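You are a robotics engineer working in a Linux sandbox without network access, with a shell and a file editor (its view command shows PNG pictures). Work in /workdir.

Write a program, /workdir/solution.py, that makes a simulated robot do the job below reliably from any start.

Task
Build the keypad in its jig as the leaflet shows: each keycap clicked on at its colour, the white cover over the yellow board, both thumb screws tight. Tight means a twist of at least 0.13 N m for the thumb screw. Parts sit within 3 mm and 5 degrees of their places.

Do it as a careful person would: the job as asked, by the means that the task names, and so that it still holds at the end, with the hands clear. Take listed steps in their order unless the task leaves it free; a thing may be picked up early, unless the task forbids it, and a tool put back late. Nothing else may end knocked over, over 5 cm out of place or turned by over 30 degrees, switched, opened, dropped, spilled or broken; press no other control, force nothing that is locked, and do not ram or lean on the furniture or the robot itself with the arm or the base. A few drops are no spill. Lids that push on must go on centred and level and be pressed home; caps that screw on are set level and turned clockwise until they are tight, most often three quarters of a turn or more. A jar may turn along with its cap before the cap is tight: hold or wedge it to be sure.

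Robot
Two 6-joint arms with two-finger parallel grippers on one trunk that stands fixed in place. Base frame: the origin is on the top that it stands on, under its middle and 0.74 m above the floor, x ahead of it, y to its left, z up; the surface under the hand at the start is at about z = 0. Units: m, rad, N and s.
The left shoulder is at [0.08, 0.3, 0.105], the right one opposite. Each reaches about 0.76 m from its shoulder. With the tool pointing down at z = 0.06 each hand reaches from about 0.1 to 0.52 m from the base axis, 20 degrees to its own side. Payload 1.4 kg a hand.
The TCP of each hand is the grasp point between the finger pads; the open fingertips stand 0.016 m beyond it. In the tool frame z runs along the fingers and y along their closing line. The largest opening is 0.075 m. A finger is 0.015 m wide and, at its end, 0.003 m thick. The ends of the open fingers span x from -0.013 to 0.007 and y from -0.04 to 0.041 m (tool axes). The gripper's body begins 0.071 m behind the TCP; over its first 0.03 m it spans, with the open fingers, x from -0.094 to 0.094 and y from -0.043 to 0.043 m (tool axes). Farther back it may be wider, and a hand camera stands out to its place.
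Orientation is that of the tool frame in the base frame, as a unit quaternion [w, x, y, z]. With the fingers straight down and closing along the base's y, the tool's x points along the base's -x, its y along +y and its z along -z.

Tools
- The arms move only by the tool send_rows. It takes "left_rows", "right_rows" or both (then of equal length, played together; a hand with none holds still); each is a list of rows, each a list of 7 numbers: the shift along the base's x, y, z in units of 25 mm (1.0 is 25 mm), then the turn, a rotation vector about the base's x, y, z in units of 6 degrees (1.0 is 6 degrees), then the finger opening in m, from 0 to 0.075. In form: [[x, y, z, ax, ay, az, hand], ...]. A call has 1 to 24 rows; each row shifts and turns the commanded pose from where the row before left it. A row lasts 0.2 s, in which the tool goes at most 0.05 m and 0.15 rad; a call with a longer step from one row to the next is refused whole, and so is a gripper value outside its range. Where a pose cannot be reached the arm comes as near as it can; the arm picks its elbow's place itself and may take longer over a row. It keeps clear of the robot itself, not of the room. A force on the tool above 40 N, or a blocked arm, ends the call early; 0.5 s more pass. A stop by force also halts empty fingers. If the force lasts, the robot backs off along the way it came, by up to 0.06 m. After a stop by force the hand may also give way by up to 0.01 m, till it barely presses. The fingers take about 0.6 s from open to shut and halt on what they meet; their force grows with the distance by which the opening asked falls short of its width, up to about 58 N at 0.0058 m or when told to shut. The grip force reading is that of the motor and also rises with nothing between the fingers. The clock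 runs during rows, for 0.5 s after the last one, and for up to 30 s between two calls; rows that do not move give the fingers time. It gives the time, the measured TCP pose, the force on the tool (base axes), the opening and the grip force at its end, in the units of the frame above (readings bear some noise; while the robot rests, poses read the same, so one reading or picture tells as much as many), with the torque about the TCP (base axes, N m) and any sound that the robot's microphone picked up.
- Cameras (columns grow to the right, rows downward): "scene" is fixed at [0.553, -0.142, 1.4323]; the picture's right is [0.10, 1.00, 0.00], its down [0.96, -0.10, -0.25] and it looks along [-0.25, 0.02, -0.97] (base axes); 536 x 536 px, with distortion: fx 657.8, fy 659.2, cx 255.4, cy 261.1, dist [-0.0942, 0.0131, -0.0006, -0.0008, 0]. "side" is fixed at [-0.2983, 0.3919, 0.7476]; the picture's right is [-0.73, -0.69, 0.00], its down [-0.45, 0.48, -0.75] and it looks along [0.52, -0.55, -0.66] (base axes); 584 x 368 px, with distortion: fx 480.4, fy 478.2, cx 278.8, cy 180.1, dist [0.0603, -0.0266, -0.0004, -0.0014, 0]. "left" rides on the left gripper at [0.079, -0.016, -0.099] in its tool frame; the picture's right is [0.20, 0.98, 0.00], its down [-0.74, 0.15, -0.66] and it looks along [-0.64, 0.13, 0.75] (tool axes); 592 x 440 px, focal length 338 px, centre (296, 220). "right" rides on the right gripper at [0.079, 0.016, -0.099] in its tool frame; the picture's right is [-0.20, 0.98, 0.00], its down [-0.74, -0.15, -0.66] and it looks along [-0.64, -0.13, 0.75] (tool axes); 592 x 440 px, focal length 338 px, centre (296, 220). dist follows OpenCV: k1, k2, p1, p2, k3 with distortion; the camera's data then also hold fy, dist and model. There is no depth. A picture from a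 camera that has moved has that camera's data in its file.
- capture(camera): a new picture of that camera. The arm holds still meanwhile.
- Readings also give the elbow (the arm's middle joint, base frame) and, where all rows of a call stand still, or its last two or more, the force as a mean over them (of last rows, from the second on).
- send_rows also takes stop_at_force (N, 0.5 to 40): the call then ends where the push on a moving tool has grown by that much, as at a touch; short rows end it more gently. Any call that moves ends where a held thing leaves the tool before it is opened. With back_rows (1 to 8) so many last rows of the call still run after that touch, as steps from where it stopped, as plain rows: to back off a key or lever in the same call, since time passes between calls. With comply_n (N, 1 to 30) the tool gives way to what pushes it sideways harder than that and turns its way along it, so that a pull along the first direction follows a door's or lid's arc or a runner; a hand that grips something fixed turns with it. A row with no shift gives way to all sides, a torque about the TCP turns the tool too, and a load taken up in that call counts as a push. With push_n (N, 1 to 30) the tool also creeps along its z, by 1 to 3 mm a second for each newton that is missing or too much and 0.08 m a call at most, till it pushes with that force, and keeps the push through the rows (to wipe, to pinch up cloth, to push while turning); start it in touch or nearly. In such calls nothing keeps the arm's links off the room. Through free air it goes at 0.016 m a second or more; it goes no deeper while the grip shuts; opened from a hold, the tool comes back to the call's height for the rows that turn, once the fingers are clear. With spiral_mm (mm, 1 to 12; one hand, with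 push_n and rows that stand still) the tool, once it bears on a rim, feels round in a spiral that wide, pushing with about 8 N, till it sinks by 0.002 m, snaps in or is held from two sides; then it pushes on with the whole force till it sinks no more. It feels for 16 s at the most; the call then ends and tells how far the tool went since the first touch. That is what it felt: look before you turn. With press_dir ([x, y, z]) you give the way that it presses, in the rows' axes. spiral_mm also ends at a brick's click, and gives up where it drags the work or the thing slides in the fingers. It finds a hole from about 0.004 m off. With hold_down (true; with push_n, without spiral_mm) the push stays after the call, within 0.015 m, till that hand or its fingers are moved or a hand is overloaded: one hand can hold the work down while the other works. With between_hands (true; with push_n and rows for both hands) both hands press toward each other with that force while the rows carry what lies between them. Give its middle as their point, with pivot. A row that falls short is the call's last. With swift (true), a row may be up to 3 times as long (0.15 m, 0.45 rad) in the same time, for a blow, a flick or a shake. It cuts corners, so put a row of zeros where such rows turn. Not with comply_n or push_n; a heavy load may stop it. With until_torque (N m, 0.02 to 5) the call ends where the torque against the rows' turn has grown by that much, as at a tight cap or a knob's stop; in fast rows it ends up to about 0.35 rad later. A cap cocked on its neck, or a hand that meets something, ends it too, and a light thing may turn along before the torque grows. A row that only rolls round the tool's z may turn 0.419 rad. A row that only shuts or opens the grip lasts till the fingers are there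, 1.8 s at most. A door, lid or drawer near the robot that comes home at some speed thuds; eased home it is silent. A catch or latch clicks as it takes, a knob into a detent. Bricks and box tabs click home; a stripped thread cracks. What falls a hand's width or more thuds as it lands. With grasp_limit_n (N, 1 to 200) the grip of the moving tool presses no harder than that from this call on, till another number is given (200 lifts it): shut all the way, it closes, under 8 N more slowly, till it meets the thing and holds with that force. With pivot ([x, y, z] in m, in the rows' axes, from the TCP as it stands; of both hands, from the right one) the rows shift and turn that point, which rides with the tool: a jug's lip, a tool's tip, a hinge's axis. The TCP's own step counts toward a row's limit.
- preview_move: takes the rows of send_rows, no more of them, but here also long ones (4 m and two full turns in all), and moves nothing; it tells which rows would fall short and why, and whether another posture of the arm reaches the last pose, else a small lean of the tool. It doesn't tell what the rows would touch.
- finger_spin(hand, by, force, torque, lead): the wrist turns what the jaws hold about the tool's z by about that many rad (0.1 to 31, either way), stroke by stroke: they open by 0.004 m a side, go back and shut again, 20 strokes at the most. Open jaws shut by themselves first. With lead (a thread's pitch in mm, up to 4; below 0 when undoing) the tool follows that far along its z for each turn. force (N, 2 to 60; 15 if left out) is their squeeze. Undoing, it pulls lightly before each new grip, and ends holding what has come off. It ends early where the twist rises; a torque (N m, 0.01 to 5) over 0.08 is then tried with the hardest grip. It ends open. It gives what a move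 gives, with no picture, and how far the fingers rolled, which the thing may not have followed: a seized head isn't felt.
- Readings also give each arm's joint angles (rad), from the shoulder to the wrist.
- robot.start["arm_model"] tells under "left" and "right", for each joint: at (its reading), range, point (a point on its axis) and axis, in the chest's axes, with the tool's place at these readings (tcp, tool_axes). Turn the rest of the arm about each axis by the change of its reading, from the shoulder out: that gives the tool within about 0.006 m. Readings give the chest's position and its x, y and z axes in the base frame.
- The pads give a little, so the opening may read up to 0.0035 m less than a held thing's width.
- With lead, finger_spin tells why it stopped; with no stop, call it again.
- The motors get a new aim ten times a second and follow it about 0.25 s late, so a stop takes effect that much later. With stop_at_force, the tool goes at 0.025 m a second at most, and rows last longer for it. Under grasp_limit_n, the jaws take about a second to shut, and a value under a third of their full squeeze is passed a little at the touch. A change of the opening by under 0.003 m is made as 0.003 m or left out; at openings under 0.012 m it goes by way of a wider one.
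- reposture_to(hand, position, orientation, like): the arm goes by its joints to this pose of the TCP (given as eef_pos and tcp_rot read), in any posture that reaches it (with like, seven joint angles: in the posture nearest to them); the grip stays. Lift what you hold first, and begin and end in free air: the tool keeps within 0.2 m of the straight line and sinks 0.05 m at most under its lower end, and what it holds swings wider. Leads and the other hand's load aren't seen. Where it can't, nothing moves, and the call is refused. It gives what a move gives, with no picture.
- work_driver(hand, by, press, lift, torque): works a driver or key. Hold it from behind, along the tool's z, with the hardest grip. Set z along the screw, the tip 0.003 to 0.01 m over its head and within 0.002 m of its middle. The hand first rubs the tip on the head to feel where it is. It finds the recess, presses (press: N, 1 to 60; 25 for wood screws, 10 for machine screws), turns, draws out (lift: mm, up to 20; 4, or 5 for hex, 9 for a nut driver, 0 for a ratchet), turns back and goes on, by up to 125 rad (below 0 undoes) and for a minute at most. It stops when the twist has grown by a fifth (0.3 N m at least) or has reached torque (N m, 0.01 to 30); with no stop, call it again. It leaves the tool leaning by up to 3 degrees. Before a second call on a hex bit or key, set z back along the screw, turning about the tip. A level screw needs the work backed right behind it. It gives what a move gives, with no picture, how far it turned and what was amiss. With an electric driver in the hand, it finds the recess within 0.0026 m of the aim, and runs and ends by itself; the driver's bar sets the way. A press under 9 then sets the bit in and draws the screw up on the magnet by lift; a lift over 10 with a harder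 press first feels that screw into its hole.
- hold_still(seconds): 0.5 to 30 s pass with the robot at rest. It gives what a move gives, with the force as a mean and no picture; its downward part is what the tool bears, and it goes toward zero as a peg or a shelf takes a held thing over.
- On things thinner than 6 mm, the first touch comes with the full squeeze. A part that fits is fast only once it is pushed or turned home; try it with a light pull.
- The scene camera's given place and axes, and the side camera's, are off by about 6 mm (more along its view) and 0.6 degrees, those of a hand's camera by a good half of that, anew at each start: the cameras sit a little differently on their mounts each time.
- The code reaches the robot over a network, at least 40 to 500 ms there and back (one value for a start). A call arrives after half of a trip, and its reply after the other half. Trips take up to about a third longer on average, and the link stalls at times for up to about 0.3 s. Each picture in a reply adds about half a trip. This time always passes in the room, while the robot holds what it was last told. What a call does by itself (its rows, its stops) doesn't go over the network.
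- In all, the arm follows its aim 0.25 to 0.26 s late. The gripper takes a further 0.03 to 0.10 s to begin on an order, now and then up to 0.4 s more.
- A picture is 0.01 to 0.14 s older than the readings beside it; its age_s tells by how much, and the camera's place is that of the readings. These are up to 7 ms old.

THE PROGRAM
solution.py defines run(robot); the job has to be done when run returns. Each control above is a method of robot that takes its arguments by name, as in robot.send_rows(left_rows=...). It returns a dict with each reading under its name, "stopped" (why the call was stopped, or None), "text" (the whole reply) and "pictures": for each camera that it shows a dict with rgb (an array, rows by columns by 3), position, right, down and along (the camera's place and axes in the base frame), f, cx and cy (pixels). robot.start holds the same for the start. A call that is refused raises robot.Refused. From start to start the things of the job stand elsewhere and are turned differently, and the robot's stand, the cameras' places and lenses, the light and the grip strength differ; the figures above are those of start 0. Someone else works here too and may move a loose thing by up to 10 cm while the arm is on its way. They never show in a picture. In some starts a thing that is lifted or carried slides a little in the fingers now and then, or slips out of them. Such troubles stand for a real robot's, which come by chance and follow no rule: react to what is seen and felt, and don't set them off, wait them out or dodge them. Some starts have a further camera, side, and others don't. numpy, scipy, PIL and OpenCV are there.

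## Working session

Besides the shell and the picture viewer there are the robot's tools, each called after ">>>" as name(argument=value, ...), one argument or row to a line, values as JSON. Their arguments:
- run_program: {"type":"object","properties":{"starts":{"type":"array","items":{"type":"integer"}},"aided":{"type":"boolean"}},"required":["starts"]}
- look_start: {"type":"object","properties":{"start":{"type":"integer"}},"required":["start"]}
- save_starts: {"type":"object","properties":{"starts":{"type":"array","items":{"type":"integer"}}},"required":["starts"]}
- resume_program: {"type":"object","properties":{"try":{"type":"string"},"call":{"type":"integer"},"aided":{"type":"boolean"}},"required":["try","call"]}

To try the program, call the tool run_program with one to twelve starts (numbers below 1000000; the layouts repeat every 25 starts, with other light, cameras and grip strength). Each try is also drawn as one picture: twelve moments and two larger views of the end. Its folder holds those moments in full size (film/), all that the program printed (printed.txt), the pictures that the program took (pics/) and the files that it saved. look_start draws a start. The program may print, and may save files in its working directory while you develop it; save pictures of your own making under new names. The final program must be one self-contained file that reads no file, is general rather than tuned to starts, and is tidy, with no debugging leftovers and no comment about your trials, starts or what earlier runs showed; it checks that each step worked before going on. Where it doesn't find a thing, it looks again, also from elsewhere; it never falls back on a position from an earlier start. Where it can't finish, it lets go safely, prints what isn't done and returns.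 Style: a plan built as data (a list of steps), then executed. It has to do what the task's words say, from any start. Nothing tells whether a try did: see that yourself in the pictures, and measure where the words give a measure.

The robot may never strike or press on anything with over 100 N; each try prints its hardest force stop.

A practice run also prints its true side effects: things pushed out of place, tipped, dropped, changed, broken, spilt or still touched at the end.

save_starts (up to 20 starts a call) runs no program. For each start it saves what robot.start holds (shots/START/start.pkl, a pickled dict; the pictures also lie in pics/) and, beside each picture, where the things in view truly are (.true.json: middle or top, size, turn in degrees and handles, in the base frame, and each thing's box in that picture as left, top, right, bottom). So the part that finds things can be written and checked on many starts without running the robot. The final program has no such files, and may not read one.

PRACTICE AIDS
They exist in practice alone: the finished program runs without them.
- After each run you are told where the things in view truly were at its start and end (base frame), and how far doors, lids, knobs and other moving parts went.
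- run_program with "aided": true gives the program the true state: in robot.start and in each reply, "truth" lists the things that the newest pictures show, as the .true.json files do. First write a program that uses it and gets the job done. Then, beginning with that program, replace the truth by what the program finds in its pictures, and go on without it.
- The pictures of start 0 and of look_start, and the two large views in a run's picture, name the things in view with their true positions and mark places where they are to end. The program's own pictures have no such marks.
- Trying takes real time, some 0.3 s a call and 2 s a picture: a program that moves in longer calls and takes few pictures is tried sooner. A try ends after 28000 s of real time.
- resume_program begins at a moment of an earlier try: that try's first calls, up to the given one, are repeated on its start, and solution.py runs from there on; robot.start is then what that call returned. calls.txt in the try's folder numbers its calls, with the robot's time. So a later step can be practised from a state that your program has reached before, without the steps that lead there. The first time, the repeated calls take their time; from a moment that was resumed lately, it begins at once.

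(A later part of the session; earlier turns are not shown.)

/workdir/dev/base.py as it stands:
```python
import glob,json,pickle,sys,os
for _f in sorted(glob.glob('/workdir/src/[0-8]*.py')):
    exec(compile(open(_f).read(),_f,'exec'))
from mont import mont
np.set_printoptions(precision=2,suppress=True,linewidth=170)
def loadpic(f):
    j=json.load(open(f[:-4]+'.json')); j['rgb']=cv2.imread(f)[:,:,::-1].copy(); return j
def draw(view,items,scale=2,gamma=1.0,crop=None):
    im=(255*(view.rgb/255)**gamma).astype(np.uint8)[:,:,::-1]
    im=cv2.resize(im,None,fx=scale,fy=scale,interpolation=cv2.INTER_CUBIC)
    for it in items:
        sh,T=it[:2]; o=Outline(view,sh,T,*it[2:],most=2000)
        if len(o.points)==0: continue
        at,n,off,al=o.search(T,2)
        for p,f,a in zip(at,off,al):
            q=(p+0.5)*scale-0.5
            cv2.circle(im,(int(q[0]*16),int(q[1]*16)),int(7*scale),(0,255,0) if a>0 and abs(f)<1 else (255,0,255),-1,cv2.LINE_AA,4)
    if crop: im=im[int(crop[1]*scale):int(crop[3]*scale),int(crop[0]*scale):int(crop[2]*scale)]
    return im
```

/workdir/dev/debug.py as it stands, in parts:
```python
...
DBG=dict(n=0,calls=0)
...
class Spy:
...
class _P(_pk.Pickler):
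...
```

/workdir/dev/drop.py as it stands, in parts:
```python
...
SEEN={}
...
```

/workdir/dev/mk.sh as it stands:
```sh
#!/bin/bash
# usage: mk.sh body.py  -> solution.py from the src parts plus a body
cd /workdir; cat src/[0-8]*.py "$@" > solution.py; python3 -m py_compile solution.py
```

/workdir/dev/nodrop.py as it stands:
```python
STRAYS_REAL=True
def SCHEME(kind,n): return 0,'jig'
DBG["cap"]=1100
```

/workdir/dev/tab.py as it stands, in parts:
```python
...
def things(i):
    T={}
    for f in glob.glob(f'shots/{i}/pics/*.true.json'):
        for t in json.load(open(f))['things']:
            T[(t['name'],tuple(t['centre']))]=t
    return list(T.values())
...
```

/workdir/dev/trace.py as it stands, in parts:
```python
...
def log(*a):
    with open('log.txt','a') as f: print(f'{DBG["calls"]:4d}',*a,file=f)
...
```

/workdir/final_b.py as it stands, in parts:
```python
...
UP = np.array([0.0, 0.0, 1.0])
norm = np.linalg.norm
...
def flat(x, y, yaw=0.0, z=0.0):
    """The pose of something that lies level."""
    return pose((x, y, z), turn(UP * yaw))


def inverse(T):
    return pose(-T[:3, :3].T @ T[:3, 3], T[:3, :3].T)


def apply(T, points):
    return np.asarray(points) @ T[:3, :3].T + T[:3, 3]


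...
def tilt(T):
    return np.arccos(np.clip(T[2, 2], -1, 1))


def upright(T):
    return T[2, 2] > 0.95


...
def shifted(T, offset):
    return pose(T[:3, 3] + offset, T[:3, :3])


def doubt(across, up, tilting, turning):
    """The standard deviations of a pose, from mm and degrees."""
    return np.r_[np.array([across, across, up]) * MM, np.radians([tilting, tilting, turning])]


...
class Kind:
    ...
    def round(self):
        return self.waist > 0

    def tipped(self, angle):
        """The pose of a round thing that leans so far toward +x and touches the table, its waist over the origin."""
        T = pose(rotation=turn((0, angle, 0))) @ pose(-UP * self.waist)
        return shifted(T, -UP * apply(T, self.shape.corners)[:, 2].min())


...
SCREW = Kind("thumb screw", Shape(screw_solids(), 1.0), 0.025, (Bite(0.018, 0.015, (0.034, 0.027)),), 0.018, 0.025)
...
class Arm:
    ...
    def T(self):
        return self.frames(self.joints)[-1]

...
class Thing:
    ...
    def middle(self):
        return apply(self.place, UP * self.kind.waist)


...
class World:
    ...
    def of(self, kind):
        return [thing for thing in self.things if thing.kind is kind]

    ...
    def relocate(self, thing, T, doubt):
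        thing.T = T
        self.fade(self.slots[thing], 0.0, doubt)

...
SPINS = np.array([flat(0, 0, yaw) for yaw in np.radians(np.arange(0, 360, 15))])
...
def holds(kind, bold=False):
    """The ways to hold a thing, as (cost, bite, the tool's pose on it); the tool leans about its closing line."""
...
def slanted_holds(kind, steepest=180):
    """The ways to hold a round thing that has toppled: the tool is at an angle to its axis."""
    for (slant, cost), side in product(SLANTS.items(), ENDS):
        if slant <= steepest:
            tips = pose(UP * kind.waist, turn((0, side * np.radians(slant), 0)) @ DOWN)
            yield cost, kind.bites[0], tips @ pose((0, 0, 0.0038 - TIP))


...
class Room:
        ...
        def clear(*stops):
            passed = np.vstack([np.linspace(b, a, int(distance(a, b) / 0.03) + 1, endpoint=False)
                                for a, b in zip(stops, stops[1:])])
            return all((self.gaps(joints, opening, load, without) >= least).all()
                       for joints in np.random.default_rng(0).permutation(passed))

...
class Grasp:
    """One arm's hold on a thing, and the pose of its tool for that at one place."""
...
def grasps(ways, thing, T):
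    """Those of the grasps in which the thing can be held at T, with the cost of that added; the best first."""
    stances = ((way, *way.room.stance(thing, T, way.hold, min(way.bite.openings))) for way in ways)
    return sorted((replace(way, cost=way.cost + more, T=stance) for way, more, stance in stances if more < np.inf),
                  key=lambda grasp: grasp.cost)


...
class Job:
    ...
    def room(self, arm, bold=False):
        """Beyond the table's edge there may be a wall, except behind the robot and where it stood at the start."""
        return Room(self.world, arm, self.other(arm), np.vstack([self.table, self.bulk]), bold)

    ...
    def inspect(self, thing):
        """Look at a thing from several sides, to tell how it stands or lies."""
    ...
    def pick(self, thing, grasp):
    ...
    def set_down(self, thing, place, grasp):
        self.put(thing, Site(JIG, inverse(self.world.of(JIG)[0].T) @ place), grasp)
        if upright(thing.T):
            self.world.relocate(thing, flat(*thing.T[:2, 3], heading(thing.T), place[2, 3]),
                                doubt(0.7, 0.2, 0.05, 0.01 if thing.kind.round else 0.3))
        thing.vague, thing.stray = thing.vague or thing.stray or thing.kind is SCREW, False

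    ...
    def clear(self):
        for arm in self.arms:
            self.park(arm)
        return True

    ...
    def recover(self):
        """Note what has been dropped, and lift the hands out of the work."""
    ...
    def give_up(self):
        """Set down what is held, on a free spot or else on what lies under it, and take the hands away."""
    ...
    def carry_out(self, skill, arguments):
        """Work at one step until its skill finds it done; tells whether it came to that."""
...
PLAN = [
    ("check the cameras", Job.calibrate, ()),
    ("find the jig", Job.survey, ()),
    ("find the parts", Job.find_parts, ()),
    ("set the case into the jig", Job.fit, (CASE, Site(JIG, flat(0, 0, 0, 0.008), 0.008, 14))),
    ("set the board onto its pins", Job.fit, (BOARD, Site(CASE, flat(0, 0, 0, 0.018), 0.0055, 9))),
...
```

View /tmp/v.png

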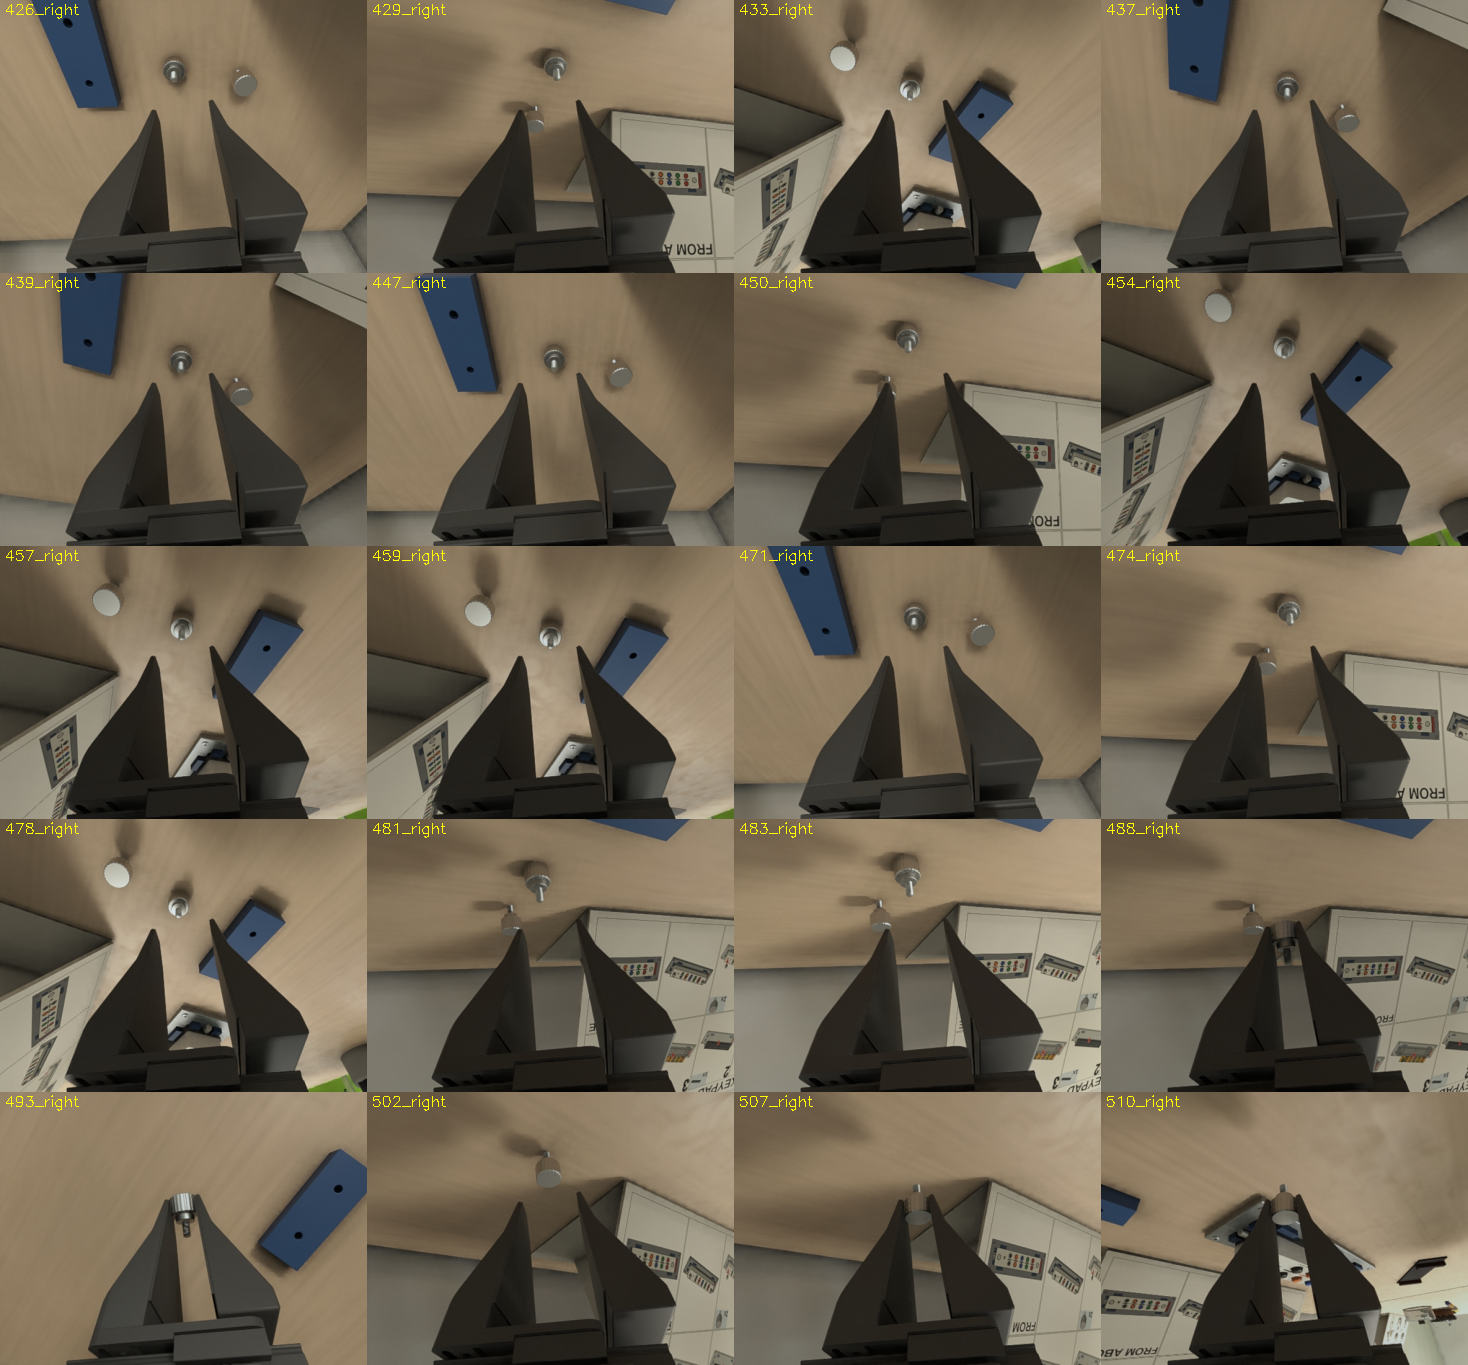

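```bash
cd /workdir; grep -n "def screw_solids" -A14 src/50_parts.py; grep -n "def lathe" -A10 src/*.py; cat dev/idt.py; echo ------; cat dev/debug.py | head -120
```

```text
68:def screw_solids():
69-    yield lathe(0, 0, (4.6, 0), (4.6, 10), sides=8), "metal"
70-    yield lathe(0, 0, (13, 10), (13, 14), sides=20), "metal"
71-    yield lathe(0, 0, (17.8, 14), (17.8, 22), (17, 26), sides=28), "metal"
72-
73-
74-def block_solids():
75-    yield box(0, 0, 90, 36, 0, 14), "guide"
76-
77-
78-def rest_solids():
79-    yield box(0, 0, 170, 50, 0, 4), "case"
80-    for end in ENDS:
81-        yield box(62 * end, 0, 14, 54, 0, 13), "case"
82-
src/20_shapes.py:27:def lathe(x, y, *rings, sides=20):
src/20_shapes.py-28-    """The corners of an upright round body, from its (diameter, height) rings."""
src/20_shapes.py-29-    angles = np.arange(sides) * 2 * np.pi / sides
src/20_shapes.py-30-    return np.array([(x + d / 2 * np.cos(a), y + d / 2 * np.sin(a), z) for d, z in rings for a in angles])
src/20_shapes.py-31-
src/20_shapes.py-32-
src/20_shapes.py-33-class Shape:
src/20_shapes.py-34-    """Convex solids, given as (corners in mm, material), with sample points along their edges."""
src/20_shapes.py-35-
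src/20_shapes.py-36-    def __init__(self, solids, spacing=2.5):
src/20_shapes.py-37-        solids = self.solids = list(solids)
exec(open('/workdir/dev/ck.py').read())
import re,time
def views_of(run,job,a,b,width=0.034):
    out=[]
    for c,f in picfiles(run).items():
        if a<c<=b and 'scene' not in f:
            side='left' if 'left' in f else 'right'; arm=job.arms[side=='right']; p=loadpic(f)
            m0=inverse(link_frames(side,REC0(run,side))[-1])
            arm.joints=[r['q'] for r in RECS(run) if r['side']==side and r['call']<=c][-1]; arm.width=width
            out.append(arm.view_of(p))
    return out
@lru_cache(None)
def RECS(run): return pickle.load(open(f'/workdir/runs/{run}/rec.pkl','rb'))
def REC0(run,side): return [r['q0'] for r in RECS(run) if r['side']==side][0]
KINDS={k.name:k for k in [SCREW,*CAPS.values()]}
if __name__=='__main__':
  ims=[]
  for run in sys.argv[1:]:
    L=open(f'/workdir/runs/{run}/log.txt').read().split('\n')
    for i,l in enumerate(L):
        m=re.match(r' *(\d+) TOPPLED (\w+ \w+) (\d+) \[(.*?)\] \[(.*?)\]',l)
        if not m: continue
        ends=[int(x.split()[0]) for x in L[i:] if 'IDENTIFY' in x]
        if not ends: continue
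        end=ends[0]; job=ck(run); w=job.world
        mid=np.array(m[4].split(),float)*MM; axis=np.array(eval(m[5]))
        for t in list(w.things):
            if norm(t.middle[:2]-mid[:2])<0.03 and t.kind.round: w.forget(t)
        t=w.add(KINDS[m[2]],flat(*mid[:2]),doubt(4,.2,.05,.01))
        vs=views_of(run,job,int(m[1]),end); t0=time.time()
        proof=identify(w,vs,t)
        print(run,m[2],len(vs),f'proof {proof:.2f} dot {t.T[:3,2]@axis:.2f} moved',(t.middle-mid)*1e3,f'{time.time()-t0:.1f}s')
        if t.kind is SCREW:
            for v in vs:
                f=w.observe(v,t,np.inf); c=v.pixels(apply(f.T,UP*0.013)); ims.append(draw(v,[(t.kind.shape,f.T)],3,crop=(max(c[0]-40,0),max(c[1]-40,0),c[0]+40,c[1]+40)))
  mont([cv2.resize(i,(240,240)) for i in ims],'/tmp/v.png',6,1.0)
------
# ---- dev only
def wrap(a): return (a+np.pi)%(2*np.pi)-np.pi
import pickle as _pk, time as _time, os as _os
np.set_printoptions(precision=1,suppress=True,linewidth=200)
DBG=dict(n=0,calls=0)
def fmt(T): return f'[{T[0,3]*1e3:.1f} {T[1,3]*1e3:.1f} {T[2,3]*1e3:.1f} yaw {np.degrees(heading(T)):.1f} tilt {np.degrees(tilt(T)):.1f}]'
def six(d): return f'{d[:3]*1e3}{np.degrees(d[3:])}'
def dbg_draw(view,shape,T,others,label):
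    if not hasattr(view,'dbg'):
        view.dbg=cv2.resize((255*(view.rgb/255)**0.8).astype(np.uint8)[:,:,::-1],None,fx=2,fy=2,interpolation=cv2.INTER_CUBIC); view.lines=0
    o=Outline(view,shape,T,others,most=1500)
    if len(o.points):
        at,n,off,al=o.search(T,2)
        for p,f,a in zip(at,off,al):
            q=(p+0.5)*2-0.5; cv2.circle(view.dbg,(int(q[0]*16),int(q[1]*16)),14,(0,255,0) if a>0 and abs(f)<1 else (255,0,255),-1,cv2.LINE_AA,4)
    view.lines+=1; cv2.putText(view.dbg,label,(5,26*view.lines),0,0.8,(0,0,255),2)
    _os.makedirs('dbg',exist_ok=True); cv2.imwrite(f'dbg/{getattr(view,"n",0):03d}.jpg',view.dbg)
_match=World.match
def _m(self,view,thing,T,cov):
    f=_match(self,view,thing,T,cov)
    if not DBG.get('quiet'): dbg_draw(view,thing.kind.shape,f.T,self.scene(view,thing),f'{getattr(view,"n",0)} {thing.kind.name} {f.score:.2f} {f.count}')
    return f
World.match=_m
for _c in (Arm,FixedCamera):
    def _wrap(f):
        def g(self):
            v=f(self); v.n=DBG['calls']; return v
        return g
    _c.capture=_wrap(_c.capture)
class Spy:
    def __init__(s,r): s.r=r; s.start=r.start; s.Refused=r.Refused; s.truth=r.start.get('truth')
    def __getattr__(s,k):
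        def f(**kw):
            o=getattr(s.r,k)(**kw); DBG['calls']+=1; s.truth=o.get('truth',s.truth); s.last=o
            if k!='capture':
                extra={x:o[x] for x in o if not x.startswith(('left_','right_','chest','left joints','right joints')) and x not in('clock','text','truth','pictures','stops so far') and not x.startswith('stopped in') and o[x] is not None}
                if extra: print('   call',DBG['calls'],k,extra)
            return o
        return f
import io as _io
class _P(_pk.Pickler):
    def persistent_id(s,o):
        if isinstance(o,Spy): return 'robot'
        if isinstance(o,Kind): return 'K:'+o.name
        if isinstance(o,type) and globals().get(o.__name__) is o and o.__module__==__name__: return 'C:'+o.__name__
class _U(_pk.Unpickler):
    def persistent_load(s,p):
        if p=='robot': return s.robot
        if p[:2]=='C:': return globals()[p[2:]]
        return {k.name:k for k in list(globals().values())+list(CAPS.values()) if isinstance(k,Kind)}[p[2:]]
def save_ck(obj):
    with open(f'ck{DBG["calls"]:04d}.pkl','wb') as f: _P(f).dump(obj)
    print('CK',DBG['calls'])
def load_ck(robot,run,call):
    import glob
    u=_U(open(glob.glob(f'/workdir/runs/{run}*/ck{call:04d}.pkl')[0],'rb')); u.robot=Spy(robot); DBG['calls']=call
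    return u.load()
REC=[]
_play=Arm.play
def _p(self,poses,still=1,**o):
    q0,a0=self.joints,self.aim; r=_play(self,poses,still,**o)
    REC.append(dict(side=self.side,q0=q0,a0=a0,q=self.joints,aim=self.aim,F=self.force,M=np.array(self.reply[self.side+'_wrist_torque']),o=o,n=len(poses),call=DBG['calls'],want=getattr(self,'_want',None))); self._want=None
    with open('rec.pkl','wb') as f: _pk.dump(REC,f)
    return r
Arm.play=_p
_cmd=Arm.line
def _c2(self,a,j,*r,**k): self._want=j; return _cmd(self,a,j,*r,**k)
Arm.line=_c2
```

```bash
cd /workdir; cat src/30_vision.py; cat dev/trace.py
```

```text
# ---------------------------------------------------------------- pictures

OPPONENT = np.array([[0.17, 0.22, 0.11], [0.8, -0.8, 0.0], [0.35, 0.35, -0.7]])


def tone(rgb):
    """Brightness and two hues; differences of it do not depend on the light's strength or cast."""
    return np.log(rgb + 14.0) @ OPPONENT.T


def likeness(seen, expected):
    return 2 * (seen * expected).sum(-1) / ((seen ** 2).sum(-1) + (expected ** 2).sum(-1) + 1e-9)


class View:
    """A picture with its lens and its camera's pose."""

    def __init__(self, picture):
        self.rgb = np.ascontiguousarray(picture["rgb"], np.uint8)
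        axes = np.array([picture["right"], picture["down"], picture["along"]], float).T
        self.T = pose(picture["position"], Rotation.from_matrix(axes).as_matrix())
        self.focal = np.array([picture["f"], picture.get("fy", picture["f"])])
        self.centre = np.array([picture["cx"], picture["cy"]]) - 0.5
        self.dist = np.array(picture.get("dist", np.zeros(5)), float)
        self.free = np.zeros(self.rgb.shape[:2], np.uint8)
        self.free[3:-3, 3:-3] = 1

    def pixels(self, points):
        """Where points, given in the camera's axes, show."""
        xy = np.clip(points[..., :2] / np.maximum(points[..., 2:], 1e-3), -9, 9)
        if self.dist.any():
            k1, k2, p1, p2, k3 = self.dist
            x, y, r2 = xy[..., 0], xy[..., 1], np.minimum((xy ** 2).sum(-1), 2.5)
            gain = 1 + r2 * (k1 + r2 * (k2 + r2 * k3))
            xy = np.stack([x * gain + 2 * p1 * x * y + p2 * (r2 + 2 * x * x),
                           y * gain + p1 * (r2 + 2 * y * y) + 2 * p2 * x * y], -1)
        return xy * self.focal + self.centre

    def shows(self, pixels):
        u, v = np.moveaxis(np.rint(pixels).astype(int), -1, 0)
        return self.free[np.clip(v, 0, self.free.shape[0] - 1), np.clip(u, 0, self.free.shape[1] - 1)] > 0

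    def sample(self, pixels):
        grid = pixels.reshape(len(pixels), -1, 2).astype(np.float32)
        colours = cv2.remap(self.rgb, grid, None, cv2.INTER_LINEAR, borderMode=cv2.BORDER_REPLICATE)
        return np.float32(colours).reshape(pixels.shape[:-1] + (3,))

    def tones(self):
        return cv2.transform(cv2.log(np.float32(cv2.GaussianBlur(self.rgb, (0, 0), 1.1)) + 14), OPPONENT)

    def hide(self, points):
        """Leave out the part of the picture that these points, in the camera's axes, span."""
        if (points[:, 2] > 0).any():
            outline = cv2.convexHull(self.pixels(points).round().astype(np.int32))
            cv2.fillConvexPoly(self.free, outline, 0)
            cv2.polylines(self.free, [outline], True, 0, 6)


def render(view, scene, rays, palettes=PALETTES[:1]):
    """Depth and the possible tones along rays, in a scene of (shape, pose in the camera's axes) on the table."""
    depth, facing, paint = np.full(len(rays), np.inf), np.ones(len(rays)), np.full(len(rays), MATERIAL["wood"])
    behind, mirror = paint.copy(), np.zeros(len(rays), bool)
    for shape, T in scene:
        near = np.flatnonzero(norm(np.cross(rays, T[:3, 3]), axis=1) <= shape.radius)
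        if len(near):
            far, material, normal = shape.cast(inverse(T)[:3, 3], rays[near] @ T[:3, :3])
            first = far < depth[near]
            near = near[first]
            depth[near], paint[near], facing[near] = far[first], material[first], normal[first] @ (view.T @ T)[2, :3]
            # Metal that doesn't face up mirrors what lies behind it, or else the table.
            mirror = (paint == MATERIAL["metal"]) & (facing < 0.22)
            behind = np.where(mirror, behind, paint)
    paints = (behind, np.where(mirror, MATERIAL["wood"], paint))[:1 + mirror.any()]
    light = np.where(mirror, 0.85, 0.62 + 0.38 * facing.clip(0))
    return depth, tone(np.concatenate([palettes[:, each] for each in paints]) * light[:, None])


class Outline:
    """The edges that a shape at a pose (in the camera's axes) should show, with their changes of colour."""

    def __init__(self, view, shape, T, others=(), gap=1.5, most=600):
        self.view, eye = view, inverse(T)[:3, 3]
        facing = ((eye - shape.points)[:, None] * shape.normals).sum(-1) > 0
        seen = apply(T, shape.points)
        index = np.flatnonzero(((facing[:, 0] != facing[:, 1]) | (facing.all(1) & shape.sharp))
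                               & (seen[:, 2] > 0.02) & view.shows(view.pixels(seen)))
        index = index[np.random.default_rng(0).permutation(len(index))[:3 * most]]
        rays, far = unit(seen[index]), norm(seen[index], axis=1)
        across = np.cross(rays, shape.tangents[index] @ T[:3, :3].T)
        side = across / (norm(across, axis=1, keepdims=True) + 1e-9) * gap / view.focal[0]
        depth, tones = render(view, [*others, (shape, T)], np.vstack([rays, unit(rays + side), unit(rays - side)]),
                              shape.palettes)
        (own, *beside), (_, one, other) = np.split(depth, 3), np.split(tones, 3, axis=1)
        keep = np.flatnonzero((own > far - 0.0004) & (np.minimum(*beside) > far - 0.012)
                              & (norm(one - other, axis=2)[0] > 0.12) & (norm(across, axis=1) > 0.25))[:most]
        self.changes = (one - other)[:, keep, None]
        self.strength = norm(self.changes[0, :, 0], axis=1)
        self.points, self.tangents = shape.points[index[keep]], shape.tangents[index[keep]]
        self.side = (side * far[:, None])[keep] @ T[:3, :3]

    def project(self, T):
        """The pixels of the edge points and the normals of the edges there."""
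        at, ahead, beside = (self.view.pixels(apply(T, self.points + d)) for d in (0, self.tangents * 1e-4, self.side))
        normal = unit((ahead - at)[:, ::-1] * [1, -1] + 1e-12)
        return at, normal * np.sign(((beside - at) * normal).sum(1))[:, None]

    def search(self, T, reach):
        """For each point: how far along its normal the picture has such an edge, and how alike that is."""
        at, normal = self.project(T)
        steps, rows = np.arange(-reach - 2, reach + 3), np.arange(len(at))
        line = at[:, None] + steps[:, None] * normal[:, None]
        along = (normal[:, ::-1] * [1, -1])[:, None]
        profile = sum(self.view.sample(line + k * along) for k in (-0.8, 0.8)) / 2
        ahead, behind = (profile[:, 3:-1] + profile[:, 4:]) / 2, (profile[:, 1:-3] + profile[:, :-4]) / 2
        alike = likeness(tone(ahead) - tone(behind), self.changes)
        weights = (self.changes @ OPPONENT) / ((ahead + behind) / 2 + 14)
        slope = profile[:, 2:] - profile[:, :-2]
        before, here, after = ((s * weights).sum(-1) for s in (slope[:, :-2], slope[:, 1:-1], slope[:, 2:]))
        alike *= (here >= before) & (here > after) & (here > 0) & self.view.shows(line[:, 2:-2])
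        best = (alike.max(0) * np.exp(-0.5 * (steps[2:-2] / reach) ** 2)).argmax(1)
        chosen = alike[:, rows, best].argmax(0), rows, best
        alike, before, here, after = alike[chosen], before[chosen], here[chosen], after[chosen]
        curvature = np.minimum(before - 2 * here + after, -1e-9)
        offset = steps[2:-2][best] + np.clip(0.5 * (before - after) / curvature, -1, 1)
        return at, normal, offset, np.where(alike > 0.3, alike, 0)

    def gradient(self, T, normal):
        """How a nudge of the pose moves each point along its normal, in pixels."""
        points = apply(T, self.points)
        pull = normal * self.view.focal / points[:, 2:]
        pull = np.c_[pull, -(pull * points[:, :2]).sum(1) / points[:, 2]]
        return np.c_[pull, np.cross(points - T[:3, 3], pull)]


@dataclass
class Fit:
    T: np.ndarray
    information: np.ndarray
    score: float = 0.0
    count: int = 0
    sought: int = 0


def fit(view, shape, T, prior, others=(), reaches=(8, 5, 3, 2, 2), expected=None):
    """Refine a shape's pose in the camera's axes; the score is the share of its edges that are found."""
    expected = T if expected is None else expected
    for n, reach in enumerate(reaches):
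        if n in (0, len(reaches) - 2):
            outline = Outline(view, shape, T, others)
        if len(outline.points) < 8:
            return Fit(T, np.zeros((6, 6)))
        _, normal, offset, alike = outline.search(T, reach)
        J, step = outline.gradient(T, normal), np.zeros(6)
        trust = alike * np.minimum(outline.strength / 0.5, 1) * min(1.0, 150 / len(alike)) / 0.6 ** 2
        for scale in (reach / 1.5, reach / 2.5, reach / 3.5, reach / 3.5):
            weight = trust / (1 + ((offset - J @ step) / scale) ** 2) ** 2
            information = J.T @ (J * weight[:, None])
            step = np.linalg.solve(information + prior, J.T @ (weight * offset) + prior @ difference(expected, T))
        T = nudged(T, step)
    found = (alike > 0) & (abs(offset - J @ step) < 1.0)
    strength = np.minimum(outline.strength, 0.6)
    return Fit(T, information, float(strength @ found / strength.sum()), int(found.sum()), len(found))


def best_shifts(view, shape, T, reach, others=()):
    """Slide the shape's outline over the picture: the pose where it matches best, and how well."""
    outline = Outline(view, shape, T, others, gap=2.0, most=160)
    if len(outline.points) < 8:
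        return T, 0.0
    tones, (at, normal) = view.tones(), outline.project(T)
    steps = np.arange(-reach, reach + 1, 2.0)
    shifts = np.stack(np.meshgrid(steps, steps), -1).reshape(-1, 2)
    grid = (at[:, None] + shifts).astype(np.float32)
    one, other = (cv2.remap(tones, grid + np.float32(k * normal[:, None]), None, cv2.INTER_LINEAR,
                            borderMode=cv2.BORDER_REPLICATE) for k in (2.5, -2.5))
    alike = likeness(one - other, np.float32(outline.changes)).max(0).clip(0) ** 2
    score = np.where(view.shows(grid), alike, 0.1).mean(0)
    best = (score * (1 - 0.15 * (shifts ** 2).sum(1) / reach ** 2)).argmax()
    middle = apply(T, outline.points).mean(0)
    goal = middle + np.r_[shifts[best] / view.focal * middle[2], 0]
    return pose(rotation=turn(np.cross(unit(middle), unit(goal)))) @ T, float(score[best])


# ---- dev only: tracing of the job
def log(*a):
    with open('log.txt','a') as f: print(f'{DBG["calls"]:4d}',*a,file=f)
def _spy_get(s,k):
    def f(**kw):
        if DBG['calls']>DBG.get('cap',1200): raise RuntimeError('call cap')
        try: o=getattr(s.r,k)(**kw)
        except s.Refused as e: DBG['calls']+=1; log('   REFUSED',k,e); raise
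        DBG['calls']+=1; s.last=o
        if k=='capture': s.truth=o.get('truth')
        if k=='preview_move':
            if 'every row' not in o['text']: log('   preview',o['text'][:300].replace('\n',' / '))
        elif k!='capture':
            DBG['clock']=o['clock']
            extra={x:o[x] for x in o if not x.startswith(('left_','right_','chest','left joints','right joints')) and x not in('clock','text','truth','pictures','stops so far') and not x.startswith('stopped in') and o[x] is not None}
            if extra: log('   call',k,extra)
        return o
    return f
Spy.__getattr__=_spy_get
def _wrapm(cls,name,before=None,after=None):
    f=getattr(cls,name)
    def g(self,*a,**k):
        if before: before(self,*a,**k)
        r=f(self,*a,**k)
        if after: after(self,r,*a,**k)
        return r
    g.__name__=name; setattr(cls,name,g)
SC=[]
def _oa(self,r,view,thing,*a,**k):
    if r.sought: SC.append(f'{thing.kind.name[:5]}{"*" if thing.holder else ""} {r.score:.2f}')
_wrapm(World,'match',None,_oa)
def _true(job,thing):
    tr=job.robot.truth
    if not tr: return
    tr=tr['things'] if isinstance(tr,dict) else tr
    key={'case':'keypad case','board':'keypad board','cover':'keypad cover'}.get(thing.kind.name,thing.kind.name)
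    c=[t for t in tr if key in t['name']]
    if not c: return
    t=min(c,key=lambda t:norm(np.array(t['centre'])-thing.place[:3,3]))
    y=np.radians(t['yaw']); y=y if thing.kind.round or abs(wrap(y-heading(thing.place)))<1.6 else y+np.pi
    T=flat(*t['centre'][:2],y,t['centre'][2]-t['size'][2]/2)
    return (T@flat(-0.0065,0) if thing.kind is CASE else T),t['tilt']
def _off(job):
    t=DBG.get('thing'); s=DBG.get('site'); P=job.place(s)
    return six(difference(t.place,P@flat(0,0,heading(t.place)-heading(P) if t.kind.round else 0)))
def _la(self,r,arm,*a,**k):
    t=DBG.get('thing'); s=DBG.get('site'); x=''
    if t is not None and s is not None:
        x='off '+_off(self)
        if s.base is not JIG and self.world.of(s.base):
            a,b=_true(self,t),_true(self,self.world.of(s.base)[0])
            if a and b: x+=f' TRUE {(a[0][:3,3]-(b[0]@s.at)[:3,3])*1e3} tilt {a[1]},{b[1]}'
    elif t is not None:
        a=_true(self,t); x=fmt(t.place)+(f' TRUE {fmt(a[0])} {a[1]}' if a else '')
    log('   look',' '.join(SC),x); SC.clear()
_wrapm(Job,'look',lambda s,*a,**k:SC.clear(),_la)
def _pb(self,thing,grasp):
    DBG['thing']=thing; DBG['site']=None
    log(' pick',thing.kind.name,fmt(thing.T),grasp.room.arm.side,f'bite {grasp.bite.width} cost {grasp.cost:.1f} lean {np.degrees(np.arcsin(grasp.T[2,0])):.0f}')
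def _pa(self,r,thing,grasp): log('   grip',six(difference(thing.grip,inverse(inverse(thing.T)@grasp.T))),thing.holder.width)
_wrapm(Job,'pick',_pb,_pa)
def _qb(self,thing,site,grasp):
    DBG['thing']=thing; DBG['site']=site; log(' put',thing.kind.name,fmt(self.place(site)),site.ledge,f'cost {grasp.cost:.1f} tool x {grasp.T[:3,0].round(2).tolist()}')
_wrapm(Job,'put',_qb)
_wrapm(Job,'seated',lambda s,t,site: log('   contact',_off(s),t.holder.force),lambda s,r,t,site: log('   SEATED' if r else '   MISSED',t.kind.name,site.ledge))
_wrapm(Arm,'lower',None,lambda s,r,a,b,*x: r or log('   lowered',six(difference(s.T,b)),s.force))
def _tb(self,kind,site):
    DBG['site']=site; DBG['thing']=min(self.world.of(kind),key=lambda t:norm(t.T[:3,3]-self.place(site)[:3,3]))
_wrapm(Job,'tighten',_tb)
_wrapm(Arm,'spin',lambda s,a: log('   spin from',(s.T[:3,3]-DBG['thing'].T[:3,3])*1e3,f'{s.side} by {a:.2f} q6 {s.joints[5]:.2f}'),lambda s,r,a: log('   spin to',(s.T[:3,3]-DBG['thing'].T[:3,3])*1e3,s.width,f'q6 {s.joints[5]:.2f}'))
_wrapm(Job,'take_stock',lambda s,*v:DBG.update(known=list(s.world.things)),lambda s,r,*v: log('STOCK missing',[k.name for k in s.missing()],*[f'| {t.kind.name} {fmt(t.T)}'+' STRAY'*t.stray for t in s.world.things if t not in DBG['known']]))
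_wrapm(Job,'seek',lambda s,*a,**k: DBG.update(quiet=True),lambda s,*a,**k: DBG.update(quiet=False))
_id=identify
def identify(world,views,thing):
    q=DBG.get('quiet'); DBG['quiet']=True; r=_id(world,views,thing); DBG['quiet']=False
    for v in views: world.observe(v,thing,np.inf)
    DBG['quiet']=q; a=DBG.get('job') and _true(DBG['job'],thing)
    log('   IDENTIFY',thing.kind.name,f'{r:.2f} mid',thing.middle*1e3,'axis',thing.T[:3,2].round(2).tolist(),a and f'TRUE {fmt(a[0])} {a[1]}'); return r
_wrapm(World,'forget',lambda s,t: DBG.get('quiet') or log('   forget',t.kind.name))
_wrapm(Room,'route',None,lambda s,r,*a,**k: (r is None or len(r)>3) and log('   route',r and len(r)))
_ge=gland_evidence
def gland_evidence(*a):
    r=_ge(*a); log('   gland',round(r,3)); return r
_wrapm(Arm,'grip',None,lambda s,r,o: o==0 and log('   shut',s.width))
```

```bash
cd /workdir; cat dev/topple.py dev/ck.py; echo -----; cat dev/drop.py; echo -----; cat dev/run1.py; grep -h "IDENTIFY thumb" runs/03[2-9]*/log.txt runs/04*/log.txt | awk '{print $NF, $(NF-10), $(NF-9), $(NF-8)}' | head -0; grep "IDENTIFY thumb" runs/03[2-9]*/log.txt runs/04*/log.txt | sed 's/runs\///; s/log.txt: *//; s/mid \[[^]]*\]//; s/TRUE \[[^]]*\]//' | awk '$NF>20' | cut -c1-120; grep "IDENTIFY thumb" runs/03[2-9]*/log.txt runs/04*/log.txt | wc -l;  grep -c "missed the thumb" runs/0[34]*/log.txt | grep -v ":0"
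```

```text
def topple(job,thing,tips):
    """dev: lay a round thing down (or on its head) on purpose"""
    kind=thing.kind
    for tip in tips:
        rooms=[job.room(a) for a in job.arms]
        ways=[(c,r,h) for c,h in (holds(kind) if upright(thing.T) else slanted_holds(kind)) for r in rooms]
        takes=grasps(ways,thing,thing.T)
        takes=[t for t in takes if abs(t.T[2,0])>0.5]
        spots,costs=free_spots(job.world,thing,job.table,job.bare)
        near=np.argsort(norm(spots[:,:2,3]-thing.T[:2,3],axis=1)+0.05*costs)[:6]
        rng=np.random.default_rng(DBG['calls']); opts=[]
        for n in near:
            for k in rng.permutation(24)[:12]:
                P=spots[n]@SPINS[k]@kind.tipped(np.radians(tip))
                for t in takes:
                    for p in grasps(([t]),thing,P): opts.append((p.cost+costs[n]+rng.random(),t,P,p))
            if opts: break
        _,t,P,p=min(opts,key=lambda o:o[0])
        job.pick(thing,t); job.set_down(thing,P,grasps([(0,job.room(thing.holder),inverse(thing.grip))],thing,P)[0])
        thing.T=flat(*thing.middle[:2],np.arctan2(P[1,2],P[0,2]))@kind.tipped(np.radians(90*round(tip/90))); keep=thing.T
        log('TOPPLED',kind.name,tip,thing.middle*1e3,thing.T[:3,2].round(2).tolist())
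        job.inspect(thing)
        with open(f'ck{DBG["calls"]:04d}.pkl','wb') as f: _P(f).dump((job,3))
        if thing.T[:3,2]@keep[:3,2]<0.8:
            log('MISIDENTIFIED'); job.world.relocate(thing,shifted(keep,(thing.middle-apply(keep,UP*kind.waist))*(1,1,0)),doubt(2,.2,.05,8))
def run(robot):
    import traceback
    job=Job(Spy(robot)); DBG['job']=job; DBG['quiet']=True
    for name,skill,args in PLAN[:3]: job.carry_out(getattr(Job,skill.__name__),args)
    DBG['quiet']=False
    w=job.world
    for kind,n,tips in ((CAPS['black'],0,(65,)),(CAPS['red'],0,(65,)),(SCREW,0,(65,)),(CAPS['black'],1,(65,155)),(CAPS['green'],0,(65,155)),(SCREW,1,(65,155))):
        try: topple(job,w.of(kind)[n],tips)
        except Exception as e: log(traceback.format_exc()); job.recover(); job.give_up()
    job.clear()
    with open(f'ck{DBG["calls"]:04d}.pkl','wb') as f: _P(f).dump((job,3))
import sys; sys.path.insert(0,'/workdir/dev')
from base import *
import pickle as _pk
class Dummy:
    class Refused(Exception): pass
class _U(_pk.Unpickler):
    def persistent_load(s,p):
        if p=='robot': return Dummy()
        if p[:2]=='C:': return globals()[p[2:]]
        return {k.name:k for k in list(globals().values())+list(CAPS.values()) if isinstance(k,Kind)}[p[2:]]
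    def find_class(s,m,n):
        return globals()[n] if n in globals() and m not in('numpy','builtins') and not m.startswith('numpy') else super().find_class(m,n)
def ck(run,n=-1):
    fs=sorted(glob.glob(f'/workdir/runs/{run}/ck*.pkl')); f=fs[n] if abs(n)<30 else [x for x in fs if int(x[-8:-4])==n][0]
    return _U(open(f,'rb')).load()[0]
def picfiles(run):
    calls=[int(l.split()[0]) for l in open(f'/workdir/runs/{run}/calls.txt') if 'capture' in l and l.split()[0].isdigit()]
    fs=[f for f in sorted(glob.glob(f'/workdir/runs/{run}/pics/*.png'),key=lambda f:int(os.path.basename(f).split('_')[0])) if not os.path.basename(f).startswith('000')]
    return dict(zip(calls,fs))
Thing.bite=None; Thing.stray=False; Job.lost={}
-----
# ---- dev only: lets go of parts over the jig on purpose, to practise the recovery
RNG=np.random.default_rng(1); DROP=dict(left=0,mode='jig')
_play2=Arm.play
def _dp(self,poses,still=1,**o):
    job=DBG.get('job')
    if DROP['left']>0 and self.held and not self.held.stray and not o and len(poses)>3 and upright(self.held.place):
        jig=job.world.of(JIG)[0].T; kind=self.held.kind
        P=np.array([apply(inverse(jig),(self.frames(joints_for(self.side,T))[-1]@self.held.grip)[:3,3]) for T in poses])
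        lim=(0.13,0.035) if kind.round else (0.2,0.08)
        on=(abs(P[:,:2])<lim).all(1); off=~(abs(P[:,:2])<(0.25,0.12)).all(1)
        ok=np.flatnonzero((on if DROP['mode']=='jig' else off)&(np.arange(len(P))>=1)&(np.arange(len(P))<23))
        if len(ok) and norm(P[0,:2]-P[-1,:2])>0.05:
            k=max(1,int(RNG.choice(ok))-1); DROP['left']-=1
            rows=[list(r) for r in self.rows(poses[:k+2])][:23]
            for r in rows[-2:]: r[6]=min(0.075,kind.width+0.025)
            rows+=[[0.0]*6+[min(0.075,kind.width+0.025)]]
            self.note(self.robot.send_rows(**{self.side+'_rows':rows})); self.note(self.robot.send_rows(**{self.side+'_rows':[[0.0]*7]*2}))
            self.relax(); REC.append(dict(side=self.side,q0=self.joints,a0=self.aim,q=self.joints,aim=self.aim,o={},n=0,call=DBG['calls'],want=None))
            log('DROPPED',kind.name,DROP['mode'],P[k]*1e3); DROP['kind']=kind
            raise Trouble('slipped on purpose')
    return _play2(self,poses,still,**o)
Arm.play=_dp
def _truths(job):
    tr=job.robot.truth; tr=tr['things'] if isinstance(tr,dict) else tr
    return tr or []
SEEN={}
_cap2=Spy.__getattr__
def _cap3(s,k):
    f=_cap2(s,k)
    def g(**kw):
        o=f(**kw)
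        if k=='capture' and 'job' in DBG: SEEN[DBG['calls']]=_truths(DBG['job'])
        return o
    return g
Spy.__getattr__=_cap3
def _true_strays(world,views,kind):
    key={'case':'keypad case','board':'keypad board','cover':'keypad cover'}.get(kind.name,kind.name); out=[]
    for v in views:
        for t in SEEN.get(getattr(v,'n',-1),[]):
            c=np.array(t['centre'])
            if key in t['name'] and not any(norm(c-o['centre'])<0.005 for o in out) and not (kind.round and any(norm(k.middle[:2]-c[:2])<0.012 for k in world.of(kind))): out.append(t)
    return out
_stock=Job.take_stock
def _ts(self,views,fallen=False,least=FAINT):
    if fallen and self.missing():
        for k in set(self.missing()): log('LOST',k.name,[(t['centre'],t['yaw'],t['tilt']) for t in _true_strays(self.world,views,k)])
        with open(f'seek{DBG["calls"]:04d}.pkl','wb') as f:
            _P(f).dump((self,[(v.eye,v.joints,getattr(v,'n',-1),np.packbits(v.free>0)) for v in views],least,{k.name:_true_strays(self.world,views,k) for k in self.missing()}))
    return _stock(self,views,fallen,least)
Job.take_stock=_ts
def _stub(world,views,kind,allowed):
    off=np.mean([0*UP]+[np.array(t['centre'])*(1,1,0)-world.of(CASE)[0].T[:3,3]*(1,1,0)-world.of(CASE)[0].T[:3,0]*0.0065 for t in _true_strays(world,views,CASE)[:1] if world.of(CASE)]*50,0)
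    return [(0.9,flat(*(np.array(t['centre'])-off)[:2],np.radians(t['yaw']),t['centre'][2]*kind.round)@flat(-0.0065*(kind is CASE),0)) for t in _true_strays(world,views,kind)]
if not STRAYS_REAL: strays=_stub
_co=Job.carry_out
def _co2(self,skill,args):
    if skill.__name__=='fit':
        kind=args[0]; n=DROP['n']=DROP.get('n',0)+1
        if n==1: globals()['RNG']=np.random.default_rng(int(abs(self.world.of(JIG)[0].T[1,3])*1e6))
        DROP['left'],DROP['mode']=SCHEME(kind,n)
    else: DROP['left']=0
    return _co(self,skill,args)
Job.carry_out=_co2
-----
def run(robot):
    import traceback,resource
    RES=None
    SKIP=()
    job,first=load_ck(robot,*RES) if RES else (Job(Spy(robot)),0)
    DBG['job']=job
    for n,(name,skill,args) in list(enumerate(PLAN))[first:]:
        if any(s in name for s in SKIP): continue
        t0=_time.process_time(); log('STEP',name); DBG['quiet']=n<3; done=False
        try:
            done=job.carry_out(getattr(Job,skill.__name__),args)
            if not done: log('GIVE UP'); job.give_up()
        except Exception as e: log(traceback.format_exc()); print('EXC',repr(e))
        if not done: print('FAILED',name); break
        with open(f'ck{DBG["calls"]:04d}.pkl','wb') as f: _P(f).dump((job,n+1))
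        log('CK',f'cpu {_time.process_time()-t0:.0f} clock {DBG.get("clock")}')
    print('calls',DBG['calls'],'cpu',int(_time.process_time()),'MB',resource.getrusage(0).ru_maxrss//1000)
_rec=Job.recover
def _r(self):
    import sys; log('TROUBLE',sys.exc_info()[1]); DBG['quiet']=False; return _rec(self)
Job.recover=_r
033_start8/646    IDENTIFY thumb screw 0.49  axis [0.01, 1.0, 0.0]  90
033_start8/690    IDENTIFY thumb screw 0.82  axis [-0.71, -0.7, 0.0]  90
033_start8/727    IDENTIFY thumb screw 0.85  axis [-1.0, -0.02, 0.0]  90
039_start100/538    IDENTIFY thumb screw 0.80  axis [1.0, 0.05, 0.0]  90
039_start100/638    IDENTIFY thumb screw 0.24  axis [-0.94, -0.34, 0.0]  90
039_start100/659    IDENTIFY thumb screw 0.46  axis [-0.02, 1.0, 0.0]  90
039_start100/683    IDENTIFY thumb screw 0.72  axis [1.0, 0.0, 0.0]  90
039_start100/822    IDENTIFY thumb screw 0.75  axis [1.0, -0.09, 0.0]  90
039_start122/784    IDENTIFY thumb screw 1.00  axis [0.03, 1.0, 0.0]  90
039_start122/804    IDENTIFY thumb screw 0.96  axis [-0.85, 0.53, 0.0]  90
039_start122/835    IDENTIFY thumb screw 0.85  axis [-0.88, 0.48, 0.0]  90
039_start122/863    IDENTIFY thumb screw 0.81  axis [-0.85, 0.53, 0.0]  90
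17
```

```bash
cd /workdir; cat > dev/topple.py <<'EOF'
_id2=identify
def identify(world,views,thing):
    job=DBG['job']
    tr=[t for v in views for t in SEEN.get(v.n,[]) if thing.kind.name in t['name']]
    tr=min(tr,key=lambda t:norm(np.array(t['centre'])[:2]-thing.middle[:2])) if tr else None
    with open(f'idn{DBG["calls"]:04d}.pkl','wb') as f:
        _P(f).dump((job,[(v.eye,v.joints,v.n,np.packbits(v.free>0)) for v in views],world.things.index(thing),tr))
    DBG['tilt']=tr and tr['tilt']
    return _id2(world,views,thing)
def topple(job,thing,tips):
    """dev: lay a round thing down (or on its head) on purpose"""
    kind=thing.kind
    job.inspect(thing)
    for tip in tips:
        rooms=[job.room(a) for a in job.arms]
        ways=[Grasp(r,*h) for h in (holds(kind) if upright(thing.T) else slanted_holds(kind)) for r in rooms]
        takes=grasps(ways,thing,thing.T)
        takes=[t for t in takes if abs(t.T[2,0])>0.45][:6]
        spots,costs=job.spots(thing)
        near=np.argsort(norm(spots[:,:2,3]-thing.T[:2,3],axis=1)+0.05*costs)[:30:3]
        rng=np.random.default_rng(DBG['calls']); opts=[]
        for n in near:
            for k in rng.permutation(24)[:12]:
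                P=spots[n]@SPINS[k]@kind.tipped(np.radians(tip))
                for t in takes:
                    for p in grasps([t],thing,P): opts.append((p.cost+costs[n]+rng.random(),t,P,p))
            if opts: break
        _,t,P,p=min(opts,key=lambda o:o[0])
        job.pick(thing,t); job.set_down(thing,P,(grasps([Grasp(job.room(thing.holder),0,thing.bite,inverse(thing.grip))],thing,P) or [p])[0])
        thing.T=flat(*thing.middle[:2],np.arctan2(P[1,2],P[0,2]))@kind.tipped(np.radians(90*round(tip/90))); keep=thing.T
        log('TOPPLED',kind.name,tip,thing.middle*1e3,thing.T[:3,2].round(2).tolist())
        job.inspect(thing)
        if abs(np.degrees(tilt(thing.T))-DBG['tilt'])>20:
            log('MISIDENTIFIED',DBG['tilt'])
            if abs(np.degrees(tilt(keep))-DBG['tilt'])>20: return
            job.world.relocate(thing,shifted(keep,(thing.middle-apply(keep,UP*kind.waist))*(1,1,0)),doubt(2,.2,.05,8))
def run(robot):
    import traceback
    job=Job(Spy(robot)); DBG['job']=job; DBG['quiet']=True
    for name,skill,args in PLAN[:3]: job.carry_out(getattr(Job,skill.__name__),args)
    DBG['quiet']=False
    w=job.world
    for thing in w.of(SCREW):
        try: topple(job,thing,(65,160))
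        except Exception as e: log(traceback.format_exc()); job.recover(); job.give_up()
    job.clear()
    with open(f'ck{DBG["calls"]:04d}.pkl','wb') as f: _P(f).dump((job,3))
    print('calls',DBG['calls'])
EOF
dev/mk.sh dev/debug.py dev/trace.py dev/nodrop.py dev/drop.py dev/topple.py
```

```text
(no output)
```

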